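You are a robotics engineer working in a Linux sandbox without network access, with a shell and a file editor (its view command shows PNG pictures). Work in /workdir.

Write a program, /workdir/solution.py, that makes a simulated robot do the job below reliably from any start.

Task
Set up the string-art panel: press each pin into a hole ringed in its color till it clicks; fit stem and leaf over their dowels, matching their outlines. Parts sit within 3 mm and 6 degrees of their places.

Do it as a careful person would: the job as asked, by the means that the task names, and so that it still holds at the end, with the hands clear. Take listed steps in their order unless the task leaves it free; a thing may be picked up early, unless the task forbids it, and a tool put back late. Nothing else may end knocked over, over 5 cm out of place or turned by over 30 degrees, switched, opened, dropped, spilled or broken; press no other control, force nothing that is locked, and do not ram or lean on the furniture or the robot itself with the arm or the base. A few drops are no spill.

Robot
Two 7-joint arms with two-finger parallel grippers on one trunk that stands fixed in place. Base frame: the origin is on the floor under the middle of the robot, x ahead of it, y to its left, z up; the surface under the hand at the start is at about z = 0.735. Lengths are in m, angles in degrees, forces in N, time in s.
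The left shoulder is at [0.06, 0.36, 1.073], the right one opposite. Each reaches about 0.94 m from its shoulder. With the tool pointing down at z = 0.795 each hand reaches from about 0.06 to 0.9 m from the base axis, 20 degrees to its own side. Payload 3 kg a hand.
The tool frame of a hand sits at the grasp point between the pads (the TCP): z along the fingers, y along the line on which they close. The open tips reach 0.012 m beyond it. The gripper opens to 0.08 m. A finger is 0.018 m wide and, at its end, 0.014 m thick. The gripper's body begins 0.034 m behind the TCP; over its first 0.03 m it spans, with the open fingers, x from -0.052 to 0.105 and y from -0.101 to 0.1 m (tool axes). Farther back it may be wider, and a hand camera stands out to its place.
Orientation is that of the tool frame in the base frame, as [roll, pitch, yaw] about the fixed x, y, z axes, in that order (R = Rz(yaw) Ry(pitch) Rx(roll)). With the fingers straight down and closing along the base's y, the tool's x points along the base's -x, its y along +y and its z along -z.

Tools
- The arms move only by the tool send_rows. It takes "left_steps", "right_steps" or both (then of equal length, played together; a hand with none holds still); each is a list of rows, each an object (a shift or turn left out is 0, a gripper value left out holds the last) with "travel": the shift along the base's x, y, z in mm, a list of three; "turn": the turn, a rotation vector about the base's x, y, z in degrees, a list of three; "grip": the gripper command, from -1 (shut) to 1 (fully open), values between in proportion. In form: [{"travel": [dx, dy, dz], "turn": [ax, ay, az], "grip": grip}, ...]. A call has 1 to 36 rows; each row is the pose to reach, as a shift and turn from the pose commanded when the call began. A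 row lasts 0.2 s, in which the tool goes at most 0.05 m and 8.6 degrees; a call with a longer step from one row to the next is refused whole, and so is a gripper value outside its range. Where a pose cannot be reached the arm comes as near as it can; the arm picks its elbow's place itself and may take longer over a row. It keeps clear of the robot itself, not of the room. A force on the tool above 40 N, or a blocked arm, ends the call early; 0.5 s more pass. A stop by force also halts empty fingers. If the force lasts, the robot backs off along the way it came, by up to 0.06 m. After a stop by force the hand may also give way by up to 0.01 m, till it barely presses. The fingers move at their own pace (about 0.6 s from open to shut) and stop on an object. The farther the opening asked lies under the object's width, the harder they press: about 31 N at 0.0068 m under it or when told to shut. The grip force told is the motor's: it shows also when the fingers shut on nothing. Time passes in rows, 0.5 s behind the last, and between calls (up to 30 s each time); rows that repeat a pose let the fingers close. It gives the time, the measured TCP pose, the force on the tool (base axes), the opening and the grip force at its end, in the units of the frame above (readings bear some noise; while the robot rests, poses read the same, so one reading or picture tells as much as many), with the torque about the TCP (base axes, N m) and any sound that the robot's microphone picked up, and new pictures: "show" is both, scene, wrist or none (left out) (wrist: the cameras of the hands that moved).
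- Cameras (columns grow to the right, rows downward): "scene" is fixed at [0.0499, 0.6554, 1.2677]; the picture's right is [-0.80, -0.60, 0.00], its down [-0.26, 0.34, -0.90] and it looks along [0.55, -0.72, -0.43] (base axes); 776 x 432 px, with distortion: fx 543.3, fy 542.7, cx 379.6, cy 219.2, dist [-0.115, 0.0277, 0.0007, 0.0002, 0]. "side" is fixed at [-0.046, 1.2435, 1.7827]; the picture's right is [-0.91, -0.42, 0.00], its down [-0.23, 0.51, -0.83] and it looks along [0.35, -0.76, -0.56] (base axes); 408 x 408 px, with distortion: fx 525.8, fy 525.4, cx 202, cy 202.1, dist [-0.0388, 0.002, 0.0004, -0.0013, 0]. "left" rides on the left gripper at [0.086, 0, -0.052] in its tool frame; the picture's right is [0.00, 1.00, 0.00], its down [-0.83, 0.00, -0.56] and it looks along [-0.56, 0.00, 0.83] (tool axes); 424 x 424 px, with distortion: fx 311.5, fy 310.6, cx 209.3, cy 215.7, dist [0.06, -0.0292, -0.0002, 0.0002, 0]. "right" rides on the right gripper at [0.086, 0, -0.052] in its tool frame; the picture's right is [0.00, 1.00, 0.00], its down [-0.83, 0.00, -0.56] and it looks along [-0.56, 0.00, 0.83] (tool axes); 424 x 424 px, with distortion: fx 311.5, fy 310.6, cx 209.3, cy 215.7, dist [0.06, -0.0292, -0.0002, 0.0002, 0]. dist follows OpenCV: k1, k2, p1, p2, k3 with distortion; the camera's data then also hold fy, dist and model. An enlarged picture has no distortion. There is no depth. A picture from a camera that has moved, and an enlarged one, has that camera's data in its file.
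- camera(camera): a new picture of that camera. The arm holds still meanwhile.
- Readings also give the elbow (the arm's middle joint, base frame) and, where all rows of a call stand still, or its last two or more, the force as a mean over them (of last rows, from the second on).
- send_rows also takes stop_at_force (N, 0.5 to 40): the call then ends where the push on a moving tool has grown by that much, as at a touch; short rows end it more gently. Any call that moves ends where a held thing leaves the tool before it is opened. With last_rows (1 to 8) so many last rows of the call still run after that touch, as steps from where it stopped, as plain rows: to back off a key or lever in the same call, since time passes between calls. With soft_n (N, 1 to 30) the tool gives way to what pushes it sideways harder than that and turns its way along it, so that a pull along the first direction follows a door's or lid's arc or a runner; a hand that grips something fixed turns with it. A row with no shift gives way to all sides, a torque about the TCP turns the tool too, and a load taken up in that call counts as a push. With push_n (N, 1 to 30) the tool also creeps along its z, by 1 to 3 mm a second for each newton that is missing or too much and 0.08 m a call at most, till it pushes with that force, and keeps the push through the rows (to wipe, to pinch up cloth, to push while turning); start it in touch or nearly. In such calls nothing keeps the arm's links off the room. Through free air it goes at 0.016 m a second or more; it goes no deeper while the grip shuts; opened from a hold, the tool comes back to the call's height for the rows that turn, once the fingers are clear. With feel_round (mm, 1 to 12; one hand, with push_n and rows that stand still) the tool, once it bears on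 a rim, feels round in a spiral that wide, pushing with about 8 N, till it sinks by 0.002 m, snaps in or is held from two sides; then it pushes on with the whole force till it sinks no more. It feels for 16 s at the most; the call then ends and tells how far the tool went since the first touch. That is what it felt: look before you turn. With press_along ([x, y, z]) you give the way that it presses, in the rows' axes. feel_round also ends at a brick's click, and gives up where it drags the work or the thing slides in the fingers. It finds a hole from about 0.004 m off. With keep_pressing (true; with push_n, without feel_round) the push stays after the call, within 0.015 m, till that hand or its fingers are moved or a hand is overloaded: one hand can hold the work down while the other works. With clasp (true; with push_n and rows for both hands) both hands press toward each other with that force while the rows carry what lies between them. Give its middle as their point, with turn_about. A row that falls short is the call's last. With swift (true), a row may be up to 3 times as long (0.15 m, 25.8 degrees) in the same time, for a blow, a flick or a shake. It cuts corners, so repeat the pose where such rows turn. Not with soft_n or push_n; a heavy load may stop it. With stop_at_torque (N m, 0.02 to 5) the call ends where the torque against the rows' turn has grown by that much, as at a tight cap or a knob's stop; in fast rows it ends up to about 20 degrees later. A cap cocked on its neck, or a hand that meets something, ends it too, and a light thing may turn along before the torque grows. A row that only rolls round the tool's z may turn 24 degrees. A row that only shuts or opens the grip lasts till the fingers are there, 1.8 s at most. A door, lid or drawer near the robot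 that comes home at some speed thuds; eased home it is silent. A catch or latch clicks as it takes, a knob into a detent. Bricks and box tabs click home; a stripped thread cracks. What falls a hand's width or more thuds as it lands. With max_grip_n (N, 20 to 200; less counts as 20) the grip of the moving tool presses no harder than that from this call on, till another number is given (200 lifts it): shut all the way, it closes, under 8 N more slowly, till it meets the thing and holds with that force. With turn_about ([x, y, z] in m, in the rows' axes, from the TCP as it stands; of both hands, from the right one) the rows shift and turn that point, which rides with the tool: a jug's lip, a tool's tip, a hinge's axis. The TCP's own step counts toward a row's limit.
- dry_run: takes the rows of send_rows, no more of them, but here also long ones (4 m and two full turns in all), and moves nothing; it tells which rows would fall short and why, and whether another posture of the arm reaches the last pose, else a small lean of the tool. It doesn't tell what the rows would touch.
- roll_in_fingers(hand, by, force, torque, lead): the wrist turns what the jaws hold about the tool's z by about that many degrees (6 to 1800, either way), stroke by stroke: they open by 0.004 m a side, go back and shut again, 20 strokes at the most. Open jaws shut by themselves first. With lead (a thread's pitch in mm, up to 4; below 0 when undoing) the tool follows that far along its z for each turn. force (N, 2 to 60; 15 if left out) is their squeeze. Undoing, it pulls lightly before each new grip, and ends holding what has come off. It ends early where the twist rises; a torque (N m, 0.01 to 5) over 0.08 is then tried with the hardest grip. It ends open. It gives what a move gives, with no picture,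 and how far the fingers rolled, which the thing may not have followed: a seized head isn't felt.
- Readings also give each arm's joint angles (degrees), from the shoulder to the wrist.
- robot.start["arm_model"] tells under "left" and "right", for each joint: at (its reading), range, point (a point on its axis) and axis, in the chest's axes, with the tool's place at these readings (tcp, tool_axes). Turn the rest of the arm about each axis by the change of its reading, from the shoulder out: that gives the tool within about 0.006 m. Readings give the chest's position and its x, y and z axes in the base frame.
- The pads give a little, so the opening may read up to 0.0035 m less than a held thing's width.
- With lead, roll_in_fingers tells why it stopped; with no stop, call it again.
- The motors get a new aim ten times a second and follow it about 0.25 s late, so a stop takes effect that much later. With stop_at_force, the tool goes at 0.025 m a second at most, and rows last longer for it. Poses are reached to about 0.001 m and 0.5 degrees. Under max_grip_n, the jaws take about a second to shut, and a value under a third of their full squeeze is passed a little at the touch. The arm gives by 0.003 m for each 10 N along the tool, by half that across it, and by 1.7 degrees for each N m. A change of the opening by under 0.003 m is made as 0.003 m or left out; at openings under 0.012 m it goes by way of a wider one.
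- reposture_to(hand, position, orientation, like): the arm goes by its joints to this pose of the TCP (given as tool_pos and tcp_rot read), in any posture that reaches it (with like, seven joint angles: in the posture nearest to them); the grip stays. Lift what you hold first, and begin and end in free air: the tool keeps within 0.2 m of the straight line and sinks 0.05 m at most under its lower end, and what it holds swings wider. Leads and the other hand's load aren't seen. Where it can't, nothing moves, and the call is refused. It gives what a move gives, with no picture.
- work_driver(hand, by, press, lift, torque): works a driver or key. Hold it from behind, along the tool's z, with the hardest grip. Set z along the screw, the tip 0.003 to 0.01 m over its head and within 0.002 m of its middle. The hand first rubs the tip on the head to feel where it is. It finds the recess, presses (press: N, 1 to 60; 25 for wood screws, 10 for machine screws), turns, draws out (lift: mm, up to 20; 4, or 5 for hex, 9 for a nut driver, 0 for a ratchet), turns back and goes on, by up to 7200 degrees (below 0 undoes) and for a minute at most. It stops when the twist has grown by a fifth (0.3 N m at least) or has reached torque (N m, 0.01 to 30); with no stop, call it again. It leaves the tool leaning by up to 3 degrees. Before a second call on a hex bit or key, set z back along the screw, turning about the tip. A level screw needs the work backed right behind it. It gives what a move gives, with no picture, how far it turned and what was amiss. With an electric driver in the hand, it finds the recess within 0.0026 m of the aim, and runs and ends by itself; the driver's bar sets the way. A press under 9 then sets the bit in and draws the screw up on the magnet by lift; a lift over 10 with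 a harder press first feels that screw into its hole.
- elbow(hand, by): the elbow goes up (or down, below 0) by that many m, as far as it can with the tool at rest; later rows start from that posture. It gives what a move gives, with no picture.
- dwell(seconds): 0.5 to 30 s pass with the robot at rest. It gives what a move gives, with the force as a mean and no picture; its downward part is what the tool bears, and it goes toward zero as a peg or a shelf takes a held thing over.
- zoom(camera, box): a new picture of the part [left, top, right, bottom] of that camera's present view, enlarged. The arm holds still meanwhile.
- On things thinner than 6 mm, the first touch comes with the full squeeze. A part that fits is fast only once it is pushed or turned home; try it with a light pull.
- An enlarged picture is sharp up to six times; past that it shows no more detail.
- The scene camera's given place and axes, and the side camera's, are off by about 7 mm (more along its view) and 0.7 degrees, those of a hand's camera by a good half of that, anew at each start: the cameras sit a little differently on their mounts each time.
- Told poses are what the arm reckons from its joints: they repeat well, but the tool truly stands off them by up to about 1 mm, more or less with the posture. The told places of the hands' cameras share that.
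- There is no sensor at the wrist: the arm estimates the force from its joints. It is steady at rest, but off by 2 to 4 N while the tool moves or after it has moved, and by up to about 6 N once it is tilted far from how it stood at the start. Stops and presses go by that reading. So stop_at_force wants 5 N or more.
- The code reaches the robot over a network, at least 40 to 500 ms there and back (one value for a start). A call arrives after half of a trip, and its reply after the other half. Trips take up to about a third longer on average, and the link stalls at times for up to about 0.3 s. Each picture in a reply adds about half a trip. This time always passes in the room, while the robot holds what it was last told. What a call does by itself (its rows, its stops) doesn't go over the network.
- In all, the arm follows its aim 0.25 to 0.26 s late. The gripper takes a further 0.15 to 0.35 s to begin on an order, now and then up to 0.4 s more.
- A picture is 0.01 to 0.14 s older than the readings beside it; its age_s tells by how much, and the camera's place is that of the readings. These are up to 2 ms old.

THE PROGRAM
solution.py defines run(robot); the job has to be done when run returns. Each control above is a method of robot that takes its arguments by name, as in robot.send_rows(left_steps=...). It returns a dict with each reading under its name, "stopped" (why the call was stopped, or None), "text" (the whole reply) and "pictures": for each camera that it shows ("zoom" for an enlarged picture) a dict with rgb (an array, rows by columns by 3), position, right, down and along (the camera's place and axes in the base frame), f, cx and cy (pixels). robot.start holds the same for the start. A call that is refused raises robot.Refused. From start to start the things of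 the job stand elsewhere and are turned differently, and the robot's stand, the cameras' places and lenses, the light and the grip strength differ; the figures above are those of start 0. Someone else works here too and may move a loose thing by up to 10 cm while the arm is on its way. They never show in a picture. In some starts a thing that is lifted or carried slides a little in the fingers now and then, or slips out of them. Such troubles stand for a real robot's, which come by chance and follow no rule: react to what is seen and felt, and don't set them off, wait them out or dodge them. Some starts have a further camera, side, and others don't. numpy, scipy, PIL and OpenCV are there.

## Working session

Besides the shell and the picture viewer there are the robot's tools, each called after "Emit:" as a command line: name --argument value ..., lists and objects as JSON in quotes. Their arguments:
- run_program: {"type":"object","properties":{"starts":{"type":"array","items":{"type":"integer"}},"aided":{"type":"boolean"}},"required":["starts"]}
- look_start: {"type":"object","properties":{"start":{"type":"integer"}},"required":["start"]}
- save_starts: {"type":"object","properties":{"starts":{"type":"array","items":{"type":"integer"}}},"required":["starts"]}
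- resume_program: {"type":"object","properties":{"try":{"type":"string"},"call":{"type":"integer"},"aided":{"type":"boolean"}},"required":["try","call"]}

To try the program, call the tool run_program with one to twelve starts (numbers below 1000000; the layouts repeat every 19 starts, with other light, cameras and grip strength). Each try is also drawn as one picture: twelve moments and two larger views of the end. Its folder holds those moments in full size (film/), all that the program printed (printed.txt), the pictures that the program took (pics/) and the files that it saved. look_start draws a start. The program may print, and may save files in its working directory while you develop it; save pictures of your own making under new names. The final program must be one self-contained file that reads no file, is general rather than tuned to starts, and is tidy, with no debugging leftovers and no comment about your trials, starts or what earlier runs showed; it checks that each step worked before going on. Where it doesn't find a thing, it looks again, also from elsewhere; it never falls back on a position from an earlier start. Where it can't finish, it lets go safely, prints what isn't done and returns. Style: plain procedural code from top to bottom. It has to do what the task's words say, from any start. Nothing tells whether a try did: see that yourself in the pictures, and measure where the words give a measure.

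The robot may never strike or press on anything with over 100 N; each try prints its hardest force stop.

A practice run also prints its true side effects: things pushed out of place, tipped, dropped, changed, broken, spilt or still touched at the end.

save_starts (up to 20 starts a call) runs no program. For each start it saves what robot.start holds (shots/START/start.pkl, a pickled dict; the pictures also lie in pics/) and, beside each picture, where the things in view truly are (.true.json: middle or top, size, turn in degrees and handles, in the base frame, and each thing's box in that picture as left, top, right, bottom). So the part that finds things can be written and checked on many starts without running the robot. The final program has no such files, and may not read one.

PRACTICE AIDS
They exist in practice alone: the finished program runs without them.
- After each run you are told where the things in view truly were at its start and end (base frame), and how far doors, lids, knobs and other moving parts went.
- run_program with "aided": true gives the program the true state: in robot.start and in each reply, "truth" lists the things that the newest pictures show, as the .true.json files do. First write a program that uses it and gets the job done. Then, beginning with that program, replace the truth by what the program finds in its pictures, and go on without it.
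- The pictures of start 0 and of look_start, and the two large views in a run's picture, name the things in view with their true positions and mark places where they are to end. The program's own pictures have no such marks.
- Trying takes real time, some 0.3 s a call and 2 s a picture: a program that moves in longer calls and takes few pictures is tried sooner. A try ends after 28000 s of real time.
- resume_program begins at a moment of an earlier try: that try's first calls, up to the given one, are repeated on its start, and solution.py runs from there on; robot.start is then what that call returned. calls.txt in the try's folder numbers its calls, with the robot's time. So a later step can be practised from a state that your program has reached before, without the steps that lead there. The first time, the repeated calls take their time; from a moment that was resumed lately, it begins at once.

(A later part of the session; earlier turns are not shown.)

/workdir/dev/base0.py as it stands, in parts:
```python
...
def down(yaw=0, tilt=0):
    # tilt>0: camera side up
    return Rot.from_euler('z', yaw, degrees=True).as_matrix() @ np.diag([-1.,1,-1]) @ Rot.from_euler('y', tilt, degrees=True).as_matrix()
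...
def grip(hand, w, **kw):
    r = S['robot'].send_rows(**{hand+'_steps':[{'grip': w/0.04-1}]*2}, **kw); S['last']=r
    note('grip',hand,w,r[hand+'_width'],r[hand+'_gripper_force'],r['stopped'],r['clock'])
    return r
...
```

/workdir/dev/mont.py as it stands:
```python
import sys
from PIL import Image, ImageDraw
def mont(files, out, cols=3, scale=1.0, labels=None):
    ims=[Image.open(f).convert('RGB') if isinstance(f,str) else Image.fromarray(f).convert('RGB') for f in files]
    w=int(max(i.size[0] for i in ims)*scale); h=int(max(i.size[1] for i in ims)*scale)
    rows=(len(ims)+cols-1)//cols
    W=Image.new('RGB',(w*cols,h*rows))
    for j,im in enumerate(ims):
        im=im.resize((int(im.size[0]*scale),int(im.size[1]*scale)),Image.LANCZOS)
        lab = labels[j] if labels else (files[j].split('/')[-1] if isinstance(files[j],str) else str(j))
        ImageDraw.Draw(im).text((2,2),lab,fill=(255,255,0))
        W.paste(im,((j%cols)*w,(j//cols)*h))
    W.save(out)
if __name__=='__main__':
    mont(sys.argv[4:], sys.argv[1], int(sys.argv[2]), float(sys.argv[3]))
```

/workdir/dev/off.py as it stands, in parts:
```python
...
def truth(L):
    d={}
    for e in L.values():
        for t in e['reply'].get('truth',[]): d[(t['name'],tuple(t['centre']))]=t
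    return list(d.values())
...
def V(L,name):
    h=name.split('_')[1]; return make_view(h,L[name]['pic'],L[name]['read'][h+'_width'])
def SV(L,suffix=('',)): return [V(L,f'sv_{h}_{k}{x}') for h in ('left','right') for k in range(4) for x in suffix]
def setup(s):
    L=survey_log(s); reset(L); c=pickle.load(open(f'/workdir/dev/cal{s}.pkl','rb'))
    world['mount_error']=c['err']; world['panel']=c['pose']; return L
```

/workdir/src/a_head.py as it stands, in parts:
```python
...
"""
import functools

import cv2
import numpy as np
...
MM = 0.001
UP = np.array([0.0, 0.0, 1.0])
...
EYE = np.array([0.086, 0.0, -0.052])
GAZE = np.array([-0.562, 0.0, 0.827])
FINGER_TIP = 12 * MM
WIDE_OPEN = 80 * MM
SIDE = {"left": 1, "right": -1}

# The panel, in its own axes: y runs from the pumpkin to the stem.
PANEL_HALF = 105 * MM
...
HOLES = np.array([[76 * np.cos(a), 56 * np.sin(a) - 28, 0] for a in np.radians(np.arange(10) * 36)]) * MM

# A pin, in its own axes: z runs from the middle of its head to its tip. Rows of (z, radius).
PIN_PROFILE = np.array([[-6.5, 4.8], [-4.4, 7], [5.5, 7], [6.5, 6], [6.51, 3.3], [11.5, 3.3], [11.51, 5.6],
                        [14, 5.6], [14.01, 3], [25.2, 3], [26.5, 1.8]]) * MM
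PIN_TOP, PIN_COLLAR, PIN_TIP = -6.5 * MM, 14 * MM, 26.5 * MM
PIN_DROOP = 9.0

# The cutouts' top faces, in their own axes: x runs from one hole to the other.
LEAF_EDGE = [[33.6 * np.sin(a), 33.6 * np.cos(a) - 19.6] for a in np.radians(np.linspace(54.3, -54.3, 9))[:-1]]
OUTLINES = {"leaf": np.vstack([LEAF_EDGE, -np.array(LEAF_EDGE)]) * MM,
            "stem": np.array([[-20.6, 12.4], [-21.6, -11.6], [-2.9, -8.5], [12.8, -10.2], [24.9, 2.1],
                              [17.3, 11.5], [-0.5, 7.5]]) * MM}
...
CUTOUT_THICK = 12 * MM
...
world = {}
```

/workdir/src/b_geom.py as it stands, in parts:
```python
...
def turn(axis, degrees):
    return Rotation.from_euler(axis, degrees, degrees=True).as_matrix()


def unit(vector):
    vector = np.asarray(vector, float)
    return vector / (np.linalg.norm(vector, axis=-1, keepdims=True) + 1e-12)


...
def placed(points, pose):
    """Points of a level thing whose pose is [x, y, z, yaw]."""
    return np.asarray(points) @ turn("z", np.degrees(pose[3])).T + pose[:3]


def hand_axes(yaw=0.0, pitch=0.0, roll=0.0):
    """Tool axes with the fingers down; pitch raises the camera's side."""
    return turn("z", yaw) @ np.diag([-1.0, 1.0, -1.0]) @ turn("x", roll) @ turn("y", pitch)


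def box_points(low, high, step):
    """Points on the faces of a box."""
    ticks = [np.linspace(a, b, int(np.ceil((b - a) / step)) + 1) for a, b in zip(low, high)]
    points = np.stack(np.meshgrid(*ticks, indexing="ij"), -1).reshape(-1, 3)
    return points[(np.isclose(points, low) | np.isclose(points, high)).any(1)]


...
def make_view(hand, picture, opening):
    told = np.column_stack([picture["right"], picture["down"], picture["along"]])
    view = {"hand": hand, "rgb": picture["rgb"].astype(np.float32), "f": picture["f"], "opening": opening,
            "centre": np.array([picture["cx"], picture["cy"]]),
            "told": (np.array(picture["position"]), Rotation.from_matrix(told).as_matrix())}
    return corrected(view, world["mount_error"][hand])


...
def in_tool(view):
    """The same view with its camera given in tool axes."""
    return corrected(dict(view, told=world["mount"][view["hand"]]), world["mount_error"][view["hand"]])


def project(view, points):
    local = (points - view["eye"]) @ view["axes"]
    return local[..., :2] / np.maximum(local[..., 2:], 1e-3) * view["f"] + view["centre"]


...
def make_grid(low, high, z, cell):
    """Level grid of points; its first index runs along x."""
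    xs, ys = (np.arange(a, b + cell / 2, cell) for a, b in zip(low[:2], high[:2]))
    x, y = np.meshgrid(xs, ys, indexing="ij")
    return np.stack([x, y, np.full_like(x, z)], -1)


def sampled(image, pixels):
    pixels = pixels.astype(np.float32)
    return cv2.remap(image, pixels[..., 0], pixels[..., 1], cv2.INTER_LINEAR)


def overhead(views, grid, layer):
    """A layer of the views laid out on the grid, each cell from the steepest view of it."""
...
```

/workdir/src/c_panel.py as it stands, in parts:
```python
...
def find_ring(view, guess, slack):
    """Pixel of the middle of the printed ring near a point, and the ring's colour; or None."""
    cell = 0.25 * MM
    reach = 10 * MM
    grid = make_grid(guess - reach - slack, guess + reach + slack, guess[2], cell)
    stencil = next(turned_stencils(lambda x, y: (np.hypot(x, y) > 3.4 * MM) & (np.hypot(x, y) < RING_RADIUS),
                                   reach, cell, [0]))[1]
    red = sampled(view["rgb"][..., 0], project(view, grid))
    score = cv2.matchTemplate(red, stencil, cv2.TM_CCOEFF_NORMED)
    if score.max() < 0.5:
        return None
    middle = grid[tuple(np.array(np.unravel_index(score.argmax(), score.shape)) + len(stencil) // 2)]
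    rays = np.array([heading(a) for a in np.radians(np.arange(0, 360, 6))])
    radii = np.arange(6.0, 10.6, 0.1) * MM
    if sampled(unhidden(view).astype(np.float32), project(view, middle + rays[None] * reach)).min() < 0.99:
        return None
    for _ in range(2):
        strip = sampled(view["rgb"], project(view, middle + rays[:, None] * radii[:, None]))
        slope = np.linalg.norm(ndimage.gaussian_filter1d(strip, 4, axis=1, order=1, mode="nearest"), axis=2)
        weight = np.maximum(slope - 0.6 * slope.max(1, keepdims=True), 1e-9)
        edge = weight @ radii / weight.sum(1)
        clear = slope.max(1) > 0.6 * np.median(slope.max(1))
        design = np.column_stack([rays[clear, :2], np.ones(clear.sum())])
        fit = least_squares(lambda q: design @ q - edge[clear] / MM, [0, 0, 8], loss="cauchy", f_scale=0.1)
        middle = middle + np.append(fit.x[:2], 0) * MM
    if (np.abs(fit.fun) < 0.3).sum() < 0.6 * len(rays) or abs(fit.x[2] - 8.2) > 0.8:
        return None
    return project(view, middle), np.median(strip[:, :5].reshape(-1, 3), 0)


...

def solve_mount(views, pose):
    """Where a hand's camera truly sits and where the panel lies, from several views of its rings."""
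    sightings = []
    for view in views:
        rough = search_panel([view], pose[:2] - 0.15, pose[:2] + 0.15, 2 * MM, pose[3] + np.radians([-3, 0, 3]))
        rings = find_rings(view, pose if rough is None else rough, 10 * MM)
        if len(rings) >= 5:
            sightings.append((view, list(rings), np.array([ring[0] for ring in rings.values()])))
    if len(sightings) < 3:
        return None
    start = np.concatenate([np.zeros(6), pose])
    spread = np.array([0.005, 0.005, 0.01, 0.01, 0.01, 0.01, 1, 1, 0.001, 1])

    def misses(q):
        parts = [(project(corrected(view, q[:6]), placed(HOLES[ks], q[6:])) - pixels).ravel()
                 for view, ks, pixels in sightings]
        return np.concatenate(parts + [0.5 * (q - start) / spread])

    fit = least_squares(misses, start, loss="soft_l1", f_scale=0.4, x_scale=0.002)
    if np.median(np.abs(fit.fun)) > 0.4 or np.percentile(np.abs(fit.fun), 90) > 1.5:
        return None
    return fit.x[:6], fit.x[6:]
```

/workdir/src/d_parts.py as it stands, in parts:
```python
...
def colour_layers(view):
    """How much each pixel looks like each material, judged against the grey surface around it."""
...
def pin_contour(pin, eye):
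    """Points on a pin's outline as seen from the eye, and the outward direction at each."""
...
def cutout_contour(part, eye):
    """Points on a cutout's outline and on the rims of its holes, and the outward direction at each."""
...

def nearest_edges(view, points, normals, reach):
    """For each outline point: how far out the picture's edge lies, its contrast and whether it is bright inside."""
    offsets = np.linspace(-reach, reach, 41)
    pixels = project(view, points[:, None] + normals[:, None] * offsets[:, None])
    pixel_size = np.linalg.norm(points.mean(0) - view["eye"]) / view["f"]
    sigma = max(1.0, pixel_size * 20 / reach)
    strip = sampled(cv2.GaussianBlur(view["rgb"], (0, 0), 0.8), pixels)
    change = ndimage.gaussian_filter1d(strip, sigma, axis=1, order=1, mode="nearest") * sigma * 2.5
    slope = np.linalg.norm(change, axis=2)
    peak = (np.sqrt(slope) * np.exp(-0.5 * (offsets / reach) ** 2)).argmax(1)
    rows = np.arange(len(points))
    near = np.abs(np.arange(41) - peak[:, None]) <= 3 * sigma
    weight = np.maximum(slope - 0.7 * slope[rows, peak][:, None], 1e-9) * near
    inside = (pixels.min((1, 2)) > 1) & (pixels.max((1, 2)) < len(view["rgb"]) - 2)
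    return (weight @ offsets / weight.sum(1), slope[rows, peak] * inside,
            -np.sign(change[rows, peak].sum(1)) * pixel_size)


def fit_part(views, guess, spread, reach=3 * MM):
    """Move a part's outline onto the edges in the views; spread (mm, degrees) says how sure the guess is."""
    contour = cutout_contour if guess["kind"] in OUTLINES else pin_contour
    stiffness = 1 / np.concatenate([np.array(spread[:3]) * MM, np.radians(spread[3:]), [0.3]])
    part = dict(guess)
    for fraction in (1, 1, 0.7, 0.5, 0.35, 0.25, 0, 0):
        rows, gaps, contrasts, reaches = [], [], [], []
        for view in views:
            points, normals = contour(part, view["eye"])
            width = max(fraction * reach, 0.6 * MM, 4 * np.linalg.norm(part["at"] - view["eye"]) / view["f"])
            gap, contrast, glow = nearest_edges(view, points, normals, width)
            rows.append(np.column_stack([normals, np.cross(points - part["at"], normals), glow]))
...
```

```bash
cd /workdir; cat > dev/t7.py <<'EOF'
from off import *
def find_dowel(view, guess, slack):
    grid = make_grid(guess - slack - 10*MM, guess + slack + 10*MM, guess[2] + 5*MM, 0.2 * MM)
    rgb = sampled(cv2.GaussianBlur(view["rgb"], (0, 0), 0.8), project(view, grid)) + 8
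    warmth = rgb[..., 0] / rgb[..., 2]
    warmth = warmth / np.median(warmth) - 1
    blobs, count = ndimage.label(warmth > max(0.06, 0.4 * np.percentile(warmth, 98)))
    sizes = np.bincount(blobs.ravel()); sizes[0]=0
    blob = ndimage.binary_fill_holes(blobs==sizes.argmax())
    return grid[blob].mean(0), blob.sum()*0.04, rgb, warmth
D=np.array([[0,54,0],[-1,76,0],[39.5,66,0],[60.5,75.5,0]])*MM
A=[];ims=[]
for s in range(19):
    L=setup(s); P=world['panel']
    for k in (0,2,3):
        v=V(L,f'cal_right_{k}')
        r=[find_dowel(v,d,3*MM) for d in placed(D,P)]
        A.append([((x[0]-P[:3])@turn('z',np.degrees(P[3])))[:2]/MM for x in r])
    print(s,np.array(A[-3:]).mean(0).round(1).tolist(),[round(x[1]) for x in r], v['f'])
    g=make_grid(P[:3]*0+[-0.03,0.03,0],[0.09,0.105],0,0.25*MM); ims.append(sampled(v['rgb'],project(v,placed(g,P))).astype(np.uint8).transpose(1,0,2)[::-1])
print(np.median(A,0),np.std(A,0))
mont(ims[:6],'/tmp/a.png',3,1)
EOF
cd dev; python3 t7.py
```

```text
0 [[0.2, 53.8], [-0.8, 75.6], [39.6, 64.8], [60.3, 74.4]] [76, 76, 86, 79] 317.2
1 [[0.1, 53.7], [-0.9, 75.6], [39.6, 64.8], [60.2, 74.3]] [63, 62, 68, 62] 317.2
2 [[0.1, 53.9], [-0.9, 75.7], [39.6, 64.9], [60.3, 74.5]] [79, 79, 81, 73] 317.2
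3 [[0.5, 53.5], [-0.6, 75.3], [39.8, 64.4], [60.3, 74.0]] [82, 85, 82, 77] 317.2
4 [[0.0, 53.8], [-1.0, 75.6], [39.5, 64.9], [60.2, 74.4]] [69, 69, 76, 66] 317.2
5 [[0.1, 53.9], [-0.9, 75.7], [39.7, 64.8], [60.3, 74.5]] [76, 78, 85, 78] 317.2
6 [[-0.1, 53.9], [-1.0, 75.8], [39.5, 65.0], [60.2, 74.5]] [68, 69, 70, 71] 317.2
7 [[0.2, 53.8], [-0.9, 75.7], [39.6, 64.9], [60.2, 74.4]] [70, 67, 77, 70] 317.2
8 [[0.2, 53.8], [-0.9, 75.7], [39.6, 65.0], [60.3, 74.4]] [73, 73, 77, 68] 317.2
9 [[0.1, 53.7], [-1.0, 75.7], [39.6, 64.8], [60.1, 74.3]] [66, 70, 75, 71] 317.2
10 [[0.2, 53.9], [-0.9, 75.8], [39.6, 64.9], [60.3, 74.5]] [81, 76, 82, 72] 317.2
11 [[0.3, 53.9], [-0.8, 75.8], [39.8, 64.9], [60.5, 74.4]] [76, 77, 81, 73] 317.2
12 [[-0.0, 54.0], [-1.1, 75.9], [39.4, 65.0], [60.2, 74.7]] [56, 50, 64, 60] 317.2
13 [[0.1, 53.8], [-0.9, 75.7], [39.7, 64.9], [60.3, 74.4]] [81, 81, 88, 80] 317.2
14 [[0.3, 53.8], [-0.8, 75.7], [39.7, 64.8], [60.3, 74.3]] [70, 71, 72, 68] 317.2
15 [[0.1, 53.9], [-0.9, 75.8], [39.5, 64.9], [60.2, 74.4]] [73, 67, 75, 70] 317.2
16 [[0.1, 53.8], [-0.9, 75.6], [39.5, 64.9], [60.1, 74.3]] [74, 74, 81, 74] 317.2
17 [[0.2, 53.9], [-0.9, 75.8], [39.7, 64.9], [60.3, 74.5]] [80, 82, 85, 80] 317.2
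18 [[0.2, 53.9], [-0.9, 75.7], [39.7, 64.9], [60.3, 74.4]] [76, 77, 80, 73] 317.2
[[ 0.1108 53.8004]
 [-0.9252 75.6895]
 [39.6045 64.8663]
 [60.2877 74.4237]] [[0.2165 0.1584]
 [0.2473 0.1978]
 [0.1889 0.1881]
 [0.2179 0.2004]]
```

View /tmp/a.png

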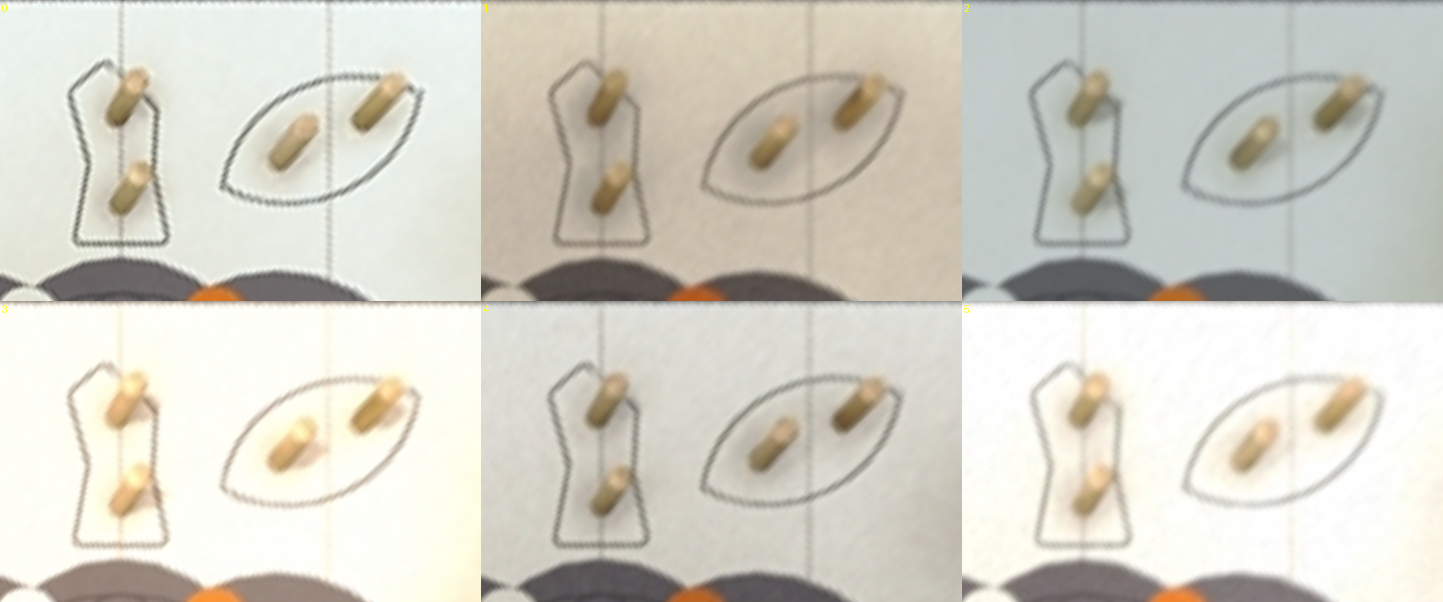

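```bash
cd /workdir; python3 - <<'EOF'
import re
p='src/a_head.py'; s=open(p).read()
s=s.replace('''SIDE = {"left": 1, "right": -1}
''','''FINGER_HALF_WIDTH, FINGER_THICK = 9.5 * MM, 15 * MM
HAND_BOXES = (([-22, -105, -100], [22, 105, -34]), ([-54, -18, -85], [0, 18, -42]),
              ([20, -14, -95], [112, 14, -42]), ([-55, -55, -270], [55, 55, -100]))
SIDE = {"left": 1, "right": -1}
SHOULDER = np.array([0.06, 0.36, 1.073])
WRIST_BACK, WRIST_REACH = 0.21, 0.775

# Where the hands wait, and from where they look over the table: position and (yaw, pitch, roll).
REST = {"left": ([0.48, 0.42, 0.95], [-90, -90, 0]), "right": ([0.45, -0.47, 1.0], [0, 0, 0])}
LOOKOUTS = {hand: [([x, y, 1.03], [0, pitch, 0]) for x, y, pitch in
                   ((0.46, outer, 34), (0.66, outer, 15), (0.66, inner, 15), (0.46, inner, 34))]
            for hand, outer, inner in (("left", 0.195, 0.02), ("right", -0.33, -0.155))}

# The table, and heights above it.
TABLE_HEIGHT = 0.735
CHART_LOW, CHART_HIGH = np.array([0.15, -0.65]), np.array([1.0, 0.5])
CLUTTER_HEIGHT, TRAVEL_HEIGHT, HANDOVER_HEIGHT = 0.042, 0.09, 0.19
LEAFLET_SLOPE, LEAFLET_HEIGHT = 2.1, 0.28
''')
s=s.replace('''
# A pin, in''','''DOWELS = {"stem": np.array([[0, 54, 0], [-1, 76, 0]]) * MM, "leaf": np.array([[39.5, 65, 0], [60.4, 74.6, 0]]) * MM}
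DOWEL_HEIGHT = 10 * MM

# A pin, in''')
s=s.replace("PIN_DROOP = 9.0\n","PIN_DROOP = 9.0\nPIN_COLOURS = (\"orange\", \"white\")\nPIN_SEAT = np.array([0, 0, 4 * MM])\nHOLDER_THICK = 20 * MM\n")
open(p,'w').write(s)

p='src/c_panel.py'; s=open(p).read()
s=s.replace('''def solve_mount(''','''def find_dowel(view, guess):
    """Foot of the dowel near a point, or None."""
    cell = 0.2 * MM
    grid = make_grid(guess - 14 * MM, guess + 14 * MM, guess[2] + DOWEL_HEIGHT / 2, cell)
    rgb = sampled(cv2.GaussianBlur(view["rgb"], (0, 0), 1.5), project(view, grid)) + 8
    warmth = rgb[..., 0] / rgb[..., 2]
    warmth = warmth / np.median(warmth) - 1
    blobs = ndimage.label(warmth > max(0.06, 0.4 * np.percentile(warmth[30:-30, 30:-30], 95)))[0]
    sizes = np.bincount(blobs[45:-45, 45:-45].ravel(), minlength=2)
    blob = ndimage.binary_fill_holes(blobs == sizes[1:].argmax() + 1)
    if not 20 < blob.sum() * (cell / MM) ** 2 < 130:
        return None
    return grid[blob].mean(0) - UP * DOWEL_HEIGHT / 2


def over_panel(points, margin=0.0):
    local = (points - world["panel"][:3]) @ turn("z", np.degrees(world["panel"][3]))
    return np.abs(local[..., :2]).max(-1) < PANEL_HALF + margin


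def solve_mount(''')
s=s.replace('''    return project(view, middle), np.median(strip[:, :5].reshape(-1, 3), 0)''','''    red, _, blue = np.median(strip[:, :5].reshape(-1, 3), 0)
    return {"at": middle, "pixel": project(view, middle), "colour": "orange" if red > 1.5 * blue else "white"}''')
s=s.replace('''"""Pixel of the middle of the printed ring near a point, and the ring's colour; or None."""''','''"""Middle and colour of the printed ring near a point, or None."""''')
s=s.replace("ring[0] for ring","ring[\"pixel\"] for ring")
open(p,'w').write(s)
EOF
cat > src/e_room.py <<'EOF'
# ---------------------------------------------------------------- room to work

def cells_of(points):
    index = np.round((np.clip(points[..., :2], CHART_LOW, CHART_HIGH) - CHART_LOW) / MM).astype(int)
    return index[..., 0], index[..., 1]


def chart(views, low, high):
    """Note where in an area the views show the bare table. Gives the mask of what they show covered."""
    grid = make_grid(np.round(low, 3), high, world["table"] + 8 * MM, MM)
    bare, seen = overhead([dict(view, **colour_layers(view)) for view in views], grid, "table")
    panel = over_panel(grid)
    world["bare"][cells_of(grid[seen])] = ndimage.median_filter((bare > 0.5) & ~panel, 3)[seen]
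    return (bare <= 0.5) & seen & ~over_panel(grid, 15 * MM)


def chart_table(views):
    """Chart the whole table, and for each y the foot of the leaflets that lean at its far side."""
    covered = ndimage.binary_opening(chart(views, CHART_LOW, CHART_HIGH), np.ones((3, 11)))
    blobs = ndimage.label(ndimage.binary_dilation(covered, np.ones((5, 1))))[0]
    leaflets = np.isin(blobs, blobs[-1]) & covered
    feet = np.where(leaflets.any(0), CHART_LOW[0] + leaflets.argmax(0) * MM, CHART_HIGH[0])
    world["leaflet_feet"] = ndimage.minimum_filter1d(feet, 31)


def headroom(position, angles):
    """How far the gripper's body stays above the things on the table."""
    points = hand_points() @ hand_axes(*angles).T + position
    behind_foot = points[:, 0] - world["leaflet_feet"][cells_of(points)[1]] + 5 * MM
    tops = world["table"] + np.clip(behind_foot * LEAFLET_SLOPE, CLUTTER_HEIGHT, LEAFLET_HEIGHT)
    return (points[:, 2] - tops).min()


@functools.cache
def hand_points():
    return np.vstack([box_points(low, high, 20) for low, high in HAND_BOXES]) * MM


def workable(hand, position, angles):
    """The angles with the yaw counted as the wrist can take it; None if out of reach or short of room."""
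    arm = position - hand_axes(*angles)[:, 2] * WRIST_BACK - SHOULDER * [1, SIDE[hand], 1]
    easy_yaw = np.degrees(np.arctan2(arm[1], arm[0])) - 45 * SIDE[hand]
    twist = (angles[0] - easy_yaw + 180) % 360 - 180
    if np.linalg.norm(arm) > WRIST_REACH or abs(twist) > 150 or headroom(position, angles) < 0:
        return None
    return np.array([easy_yaw + twist, angles[1], angles[2]])


def is_upright(part):
    return part["kind"] in PIN_COLOURS and abs(part["axes"][2, 2]) > 0.7


def middle(part):
    return part["at"] + part["axes"][:, 2] * (PIN_TOP + PIN_TIP) / 2 * (part["kind"] in PIN_COLOURS)


def lengthwise(part):
    """The way a part points, in degrees."""
    x, y, _ = part["axes"][:, 0 if part["kind"] in OUTLINES else 2]
    return np.degrees(np.arctan2(y, x))


def silhouette(part):
    return contour(part, part["at"] + [0, 0.01, 1])[0]


def cleared(bare, part):
    """A copy of the chart without a part."""
    canvas = bare.astype(np.uint8)
    hull = cv2.convexHull(np.column_stack(cells_of(silhouette(part))[::-1]).astype(np.int32))
    cv2.fillConvexPoly(canvas, hull, 1)
    cv2.polylines(canvas, [hull], True, 1, 4)
    return canvas > 0


def room_around(part):
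    """A function that tells how far points are from the nearest other thing."""
    grid = make_grid(np.round(part["at"] - 0.08, 3), part["at"] + 0.08, 0, MM)
    free = cleared(world["bare"], part)[cells_of(grid)]
    if part["floor"] > world["table"] + 5 * MM:
        posts = placed(np.vstack([HOLES[sorted(world["filled"])], *DOWELS.values()]), world["panel"])
        free = np.linalg.norm(grid[..., None, :2] - posts[:, :2], axis=-1).min(-1) > 7 * MM
    free[0] = False
    room = (ndimage.distance_transform_edt(free) - ndimage.distance_transform_edt(~free) - 0.5) * MM
    return lambda points: ndimage.map_coordinates(room, np.moveaxis(points - grid[0, 0], -1, 0)[:2] / MM, order=1)


def place_fingers(outline, room, centre, axes):
    """Where along the closing line each finger has the most play, and the least play of the two."""
    local = (outline - centre) @ axes
    between = local[np.abs(local[:, 0]) < FINGER_HALF_WIDTH + 2 * MM, 1]
    sole = make_grid([-FINGER_HALF_WIDTH, 0], [FINGER_HALF_WIDTH, FINGER_THICK], 0, MM).reshape(-1, 3)
    gaps = np.arange(6, 1, -0.5) * MM
    faces, plays = [], []
    for side in (1, -1):
        reach = (between * side).max() + gaps
        soles = (sole + reach[:, None, None] * [0, 1, 0]) * [1, side, 1]
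        play = np.minimum(gaps, room(soles @ axes.T + centre).min(1))
        faces.append(side * reach[play.argmax()])
        plays.append(play.max())
    return faces, min(plays)


def plan_grip(hand, part):
    """The best grip from above. A grip that isn't 'direct' only serves to move the part to a better place."""
    outline, room, upright = silhouette(part), room_around(part), is_upright(part)
    height = part["at"][2] + PIN_SEAT[2] if upright else part["floor"] + FINGER_TIP + 1.5 * MM
    grips = []
    for skew in range(0, 360, 10):
        slant = 0 if upright else abs((skew + 90) % 180 - 90)
        centre = np.append((part["at"] if slant < 45 else middle(part))[:2], height)
        angles = workable(hand, centre, [lengthwise(part) + skew, 0, 0])
        if angles is None or 40 < slant < 80:
            continue
        axes = hand_axes(*angles)
        direct = slant == 0 and can_finish(hand, part, angles[0])
        flaw = (0 if direct else 2.2) + 0.04 * min(slant, 100 - slant) + 0.002 * abs(angles[0] + 60 * SIDE[hand])
        for slide in (0, -2, 2, -4, 4):
            faces, play = place_fingers(outline, room, centre + axes[:, 0] * slide * MM, axes)
            grips.append({"hand": hand, "position": centre + axes @ [slide * MM, np.mean(faces), 0], "angles": angles,
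                          "opening": faces[0] - faces[1], "direct": direct,
                          "merit": min(play / MM, 4) - flaw - 0.15 * abs(slide)})
    return max(grips, key=lambda grip: grip["merit"], default=None)


def can_finish(hand, part, yaw):
    """Whether a hand that takes a part at this yaw can bring it to its place without putting it down."""
    if part["kind"] in PIN_COLOURS:
        return hand == "right" or is_upright(part)
    seat = cutout_seat(placed(DOWELS[part["kind"]], world["panel"]), part["kind"])
    return workable(hand, seat["at"], [yaw + lengthwise(seat) - lengthwise(part), 0, 0]) is not None


def cutout_seat(dowels, kind):
    x, y, _ = dowels[1] - dowels[0]
    return {"kind": kind, "at": np.mean(dowels, 0) + UP * CUTOUT_THICK, "axes": turn("z", np.degrees(np.arctan2(y, x)))}


def best_grip(part):
    grips = [grip for grip in (plan_grip(hand, part) for hand in SIDE) if grip]
    return max(grips, key=lambda grip: grip["merit"] + 0.5 * (grip["hand"] == "right"), default=None)


def free_spot(near):
    """An open place on the table that both hands reach, no nearer its front edge than other things lay."""
    x, y = world["panel"][:2]
    spots = make_grid([world["nearest"], y - 0.3], [x + 0.1, y + 0.3], world["table"], 5 * MM).reshape(-1, 3)
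    room = ndimage.distance_transform_edt(world["bare"])[cells_of(spots)] * MM
    stretch = np.max([np.linalg.norm(spots + UP * WRIST_BACK - SHOULDER * [1, side, 1], axis=1) for side in (1, -1)], 0)
    merit = (np.minimum(room, 0.05) + 0.2 * np.minimum(spots[:, 0] - world["nearest"], 0.05)
             - np.maximum(stretch + 0.04 - WRIST_REACH, 0) - 0.02 * np.linalg.norm(spots - near, axis=1))
    return spots[merit.argmax()]


EOF
cat > src/f_motion.py <<'EOF'
# ---------------------------------------------------------------- moving and looking

class Setback(Exception):
    """A step did not work out."""


def send(robot, hand, rows, **options):
    world["reply"] = robot.send_rows(**{hand + "_steps": rows}, **options)
    world["yaw"][hand] = tool_angles(hand)[0]
    world["sounds"].append(str(world["reply"].get("heard")))
    return world["reply"]


def tool_pose(hand):
    reply = world["reply"]
    return np.array(reply[hand + "_tool_pos"]), turn("xyz", reply[hand + "_tcp_rot"])


def opening(hand):
    return world["reply"][hand + "_width"]


def force(hand):
    return np.array(world["reply"][hand + "_wrist_force"])


def hand_angles(axes, near_yaw):
    """Yaw, pitch and roll of tool axes, with the yaw counted from the nearest full turn."""
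    yaw, roll, pitch = Rotation.from_matrix(axes @ np.diag([-1.0, 1.0, -1.0])).as_euler("ZXY", degrees=True)
    return np.array([near_yaw + (yaw - near_yaw + 180) % 360 - 180, pitch, -roll])


def tool_angles(hand):
    return hand_angles(tool_pose(hand)[1], world["yaw"][hand])


def row(start, position, axes):
    spin = Rotation.from_matrix(axes @ start[1].T).as_rotvec(degrees=True)
    return {"travel": ((position - start[0]) / MM).tolist(), "turn": spin.tolist()}


def move(robot, hand, position, angles=None, stride=30 * MM, pivot=(0, 0, 0), **options):
    """Move the tool so that the pivot (tool axes) goes in a straight line. Tells why it stopped early, if so."""
    start, axes = world["aim"][hand]
    first = hand_angles(axes, world["yaw"][hand])
    angles = first if angles is None else np.asarray(angles, float)
    start, goal = start + axes @ pivot, position + hand_axes(*angles) @ pivot
    count = int(max(np.linalg.norm(goal - start) / stride, np.abs(angles - first).sum() / 8)) + 1
    for shares in np.array_split(np.arange(1, count + 1) / count, (count + 20) // 21):
        rows = []
        for share in shares:
            axes = hand_axes(*(first + (angles - first) * share))
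            pose = (start + (goal - start) * share - axes @ pivot, axes)
            rows.append(row(world["aim"][hand], *pose))
        stopped = send(robot, hand, rows + rows[-1:], **options)["stopped"]
        world["aim"][hand] = tool_pose(hand) if stopped else pose
        if stopped:
            return stopped
    return None


def go(robot, hand, position, angles=None, **options):
    """Move through free air and make sure that the tool got there."""
    for _ in range(3):
        stopped = move(robot, hand, position, angles, **options)
        miss = row(tool_pose(hand), np.asarray(position), world["aim"][hand][1])
        if not stopped and np.linalg.norm(miss["travel"]) < 2 and np.linalg.norm(miss["turn"]) < 1.5:
            return
        world["aim"][hand] = tool_pose(hand)
        if stopped:
            break
    raise Setback(f"the {hand} hand fell short ({stopped})")


def rise(robot, hand, height, **options):
    """Go straight up till the tool is at least this high above the table."""
    position = tool_pose(hand)[0]
    if position[2] < world["table"] + height - 3 * MM:
        go(robot, hand, np.append(position[:2], world["table"] + height), **options)


def travel(robot, hand, position, angles):
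    """Go to a pose by a way that is high enough to clear everything on the table."""
    start, first = tool_pose(hand)[0], tool_angles(hand)
    position, angles = np.asarray(position, float), np.asarray(angles, float)
    if np.linalg.norm(position - start) < 2 * MM and np.abs(angles - first).max() < 1:
        return
    for height in np.arange(TRAVEL_HEIGHT, 0.38, 0.02):
        begin_at, end_at = (np.maximum(point, [-9, -9, world["table"] + height]) for point in (start, position))
        if all(headroom(begin_at + (end_at - begin_at) * share, first + (angles - first) * share) > 0.015
               for share in np.linspace(0, 1, 30)):
            break
    rise(robot, hand, height)
    go(robot, hand, end_at, angles)
    if end_at[2] > position[2]:
        go(robot, hand, position, angles)


def make_way(robot, hand):
    """Send the other hand to its resting place."""
    other = "left" if hand == "right" else "right"
    travel(robot, other, *REST[other])


def set_opening(robot, hand, width):
    send(robot, hand, [{"grip": float(np.clip(2 * width / WIDE_OPEN - 1, -1, 1))}] * 2)


def look(robot, hand, at=None, radius=None):
    """A picture of a hand's camera: all of it, or enlarged round a point."""
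    size = world["lens"][hand]["size"]
    box = [0, 0, size, size]
    if at is not None:
        position, axes = tool_pose(hand)
        view = in_tool(dict(world["lens"][hand], hand=hand))
        local = axes.T @ (at - position)
        half = int(np.clip(radius * view["f"] / ((local - view["eye"]) @ view["axes"][:, 2]), size / 12, size / 2))
        u, v = np.clip(project(view, local), half, size - half).astype(int).tolist()
        box = [u - half, v - half, u + half, v + half]
    return make_view(hand, robot.zoom(camera=hand, box=box)["pictures"]["zoom"], opening(hand))


def hover(robot, hand, point, height, near_yaw):
    """Bring a hand's camera over a point, as nearly plumb as reach and room allow."""
    inward = unit((SHOULDER * [1, SIDE[hand], 1] - point) * [1, 1, 0])
    options = itertools.product((0, 0.03, 0.06, 0.12), (0, 0.04, 0.08), range(-180, 180, 20))
    for back, extra, swing in sorted(options, key=lambda o: 3000 * o[0] + 800 * o[1] + abs(o[2])):
        position = point + inward * back + UP * (height + extra) - hand_axes(near_yaw + swing, 24) @ EYE
        angles = workable(hand, position - UP * 0.02, [near_yaw + swing, 24, 0])
        if angles is not None:
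            make_way(robot, hand)
            travel(robot, hand, position, angles)
            return
    raise Setback(f"the {hand} hand can't get a view of {np.round(point, 2)}")


def begin(robot):
    world.clear()
    size = np.round((CHART_HIGH - CHART_LOW) / MM).astype(int) + 1
    world.update(reply=robot.start, sounds=[], yaw={}, aim={}, lens={}, mount={}, mount_error={},
                 table=TABLE_HEIGHT, bare=np.zeros(size, bool), leaflet_feet=np.full(size[1], CHART_HIGH[0]),
                 parts=[], ring_colours={}, filled=set(), fitted=set())
    for hand in SIDE:
        position, axes = world["aim"][hand] = tool_pose(hand)
        world["yaw"][hand] = 0.0
        world["mount_error"][hand] = np.zeros(6)
        view = make_view(hand, robot.start["pictures"][hand], opening(hand))
        world["mount"][hand] = (axes.T @ (view["eye"] - position), axes.T @ view["axes"])
        world["lens"][hand] = {"f": view["f"], "centre": view["centre"], "size": len(view["rgb"])}


EOF
python3 - <<'EOF'
p='/workdir/src/d_parts.py'; s=open(p).read()
s=s.replace('''    contour = cutout_contour if guess["kind"] in OUTLINES else pin_contour
''','')
s=s.replace('''def nearest_edges(''','''def contour(part, eye):
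    return cutout_contour(part, eye) if part["kind"] in OUTLINES else pin_contour(part, eye)


def nearest_edges(''')
open(p,'w').write(s)
p='/workdir/src/a_head.py'; s=open(p).read()
s=s.replace("import functools\n","import functools\nimport itertools\n").replace("GAZE = np.array([-0.562, 0.0, 0.827])\n","GAZE = np.array([-0.562, 0.0, 0.827])\n")
open(p,'w').write(s)
EOF
cd dev; cat > t8.py <<'EOF'
from off import *
ims=[]
for s in (1,15):
    L=setup(s); t=[t for t in truth(L) if t['name']=='string pin' and t['centre'][2]>0.75][0]; print(t, np.linalg.norm(np.array(t['centre'])+[0,0,0.225]-SHOULDER*[1,-1,1]), world['panel'])
    c=np.array(t['centre'])
    for v in SV(L,('','_t0','_t1','_t2','_t3')):
        u=project(v,c).astype(int); r=int(30*v['f']/317)
        if u.min()>r and u.max()<424-r: ims.append(cv2.resize(v['rgb'][u[1]-r:u[1]+r,u[0]-r:u[0]+r].astype(np.uint8),(200,200),interpolation=cv2.INTER_CUBIC))
mont(ims,'/tmp/a.png',8,1)
EOF
python3 t8.py
```

```text
{'name': 'string pin', 'centre': [0.458, 0.114, 0.759], 'size': [0.014, 0.014, 0.033], 'yaw': -111.0, 'tilt': 0, 'foot_top_z': [0.743, 0.776]} 0.6253007276503043 [ 0.5095 -0.081   0.7537  4.6646]
{'name': 'string pin', 'centre': [0.576, 0.113, 0.759], 'size': [0.014, 0.014, 0.033], 'yaw': 161.0, 'tilt': 0, 'foot_top_z': [0.743, 0.776]} 0.7056245460583128 [ 0.4537 -0.1057  0.7531  4.7704]
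```

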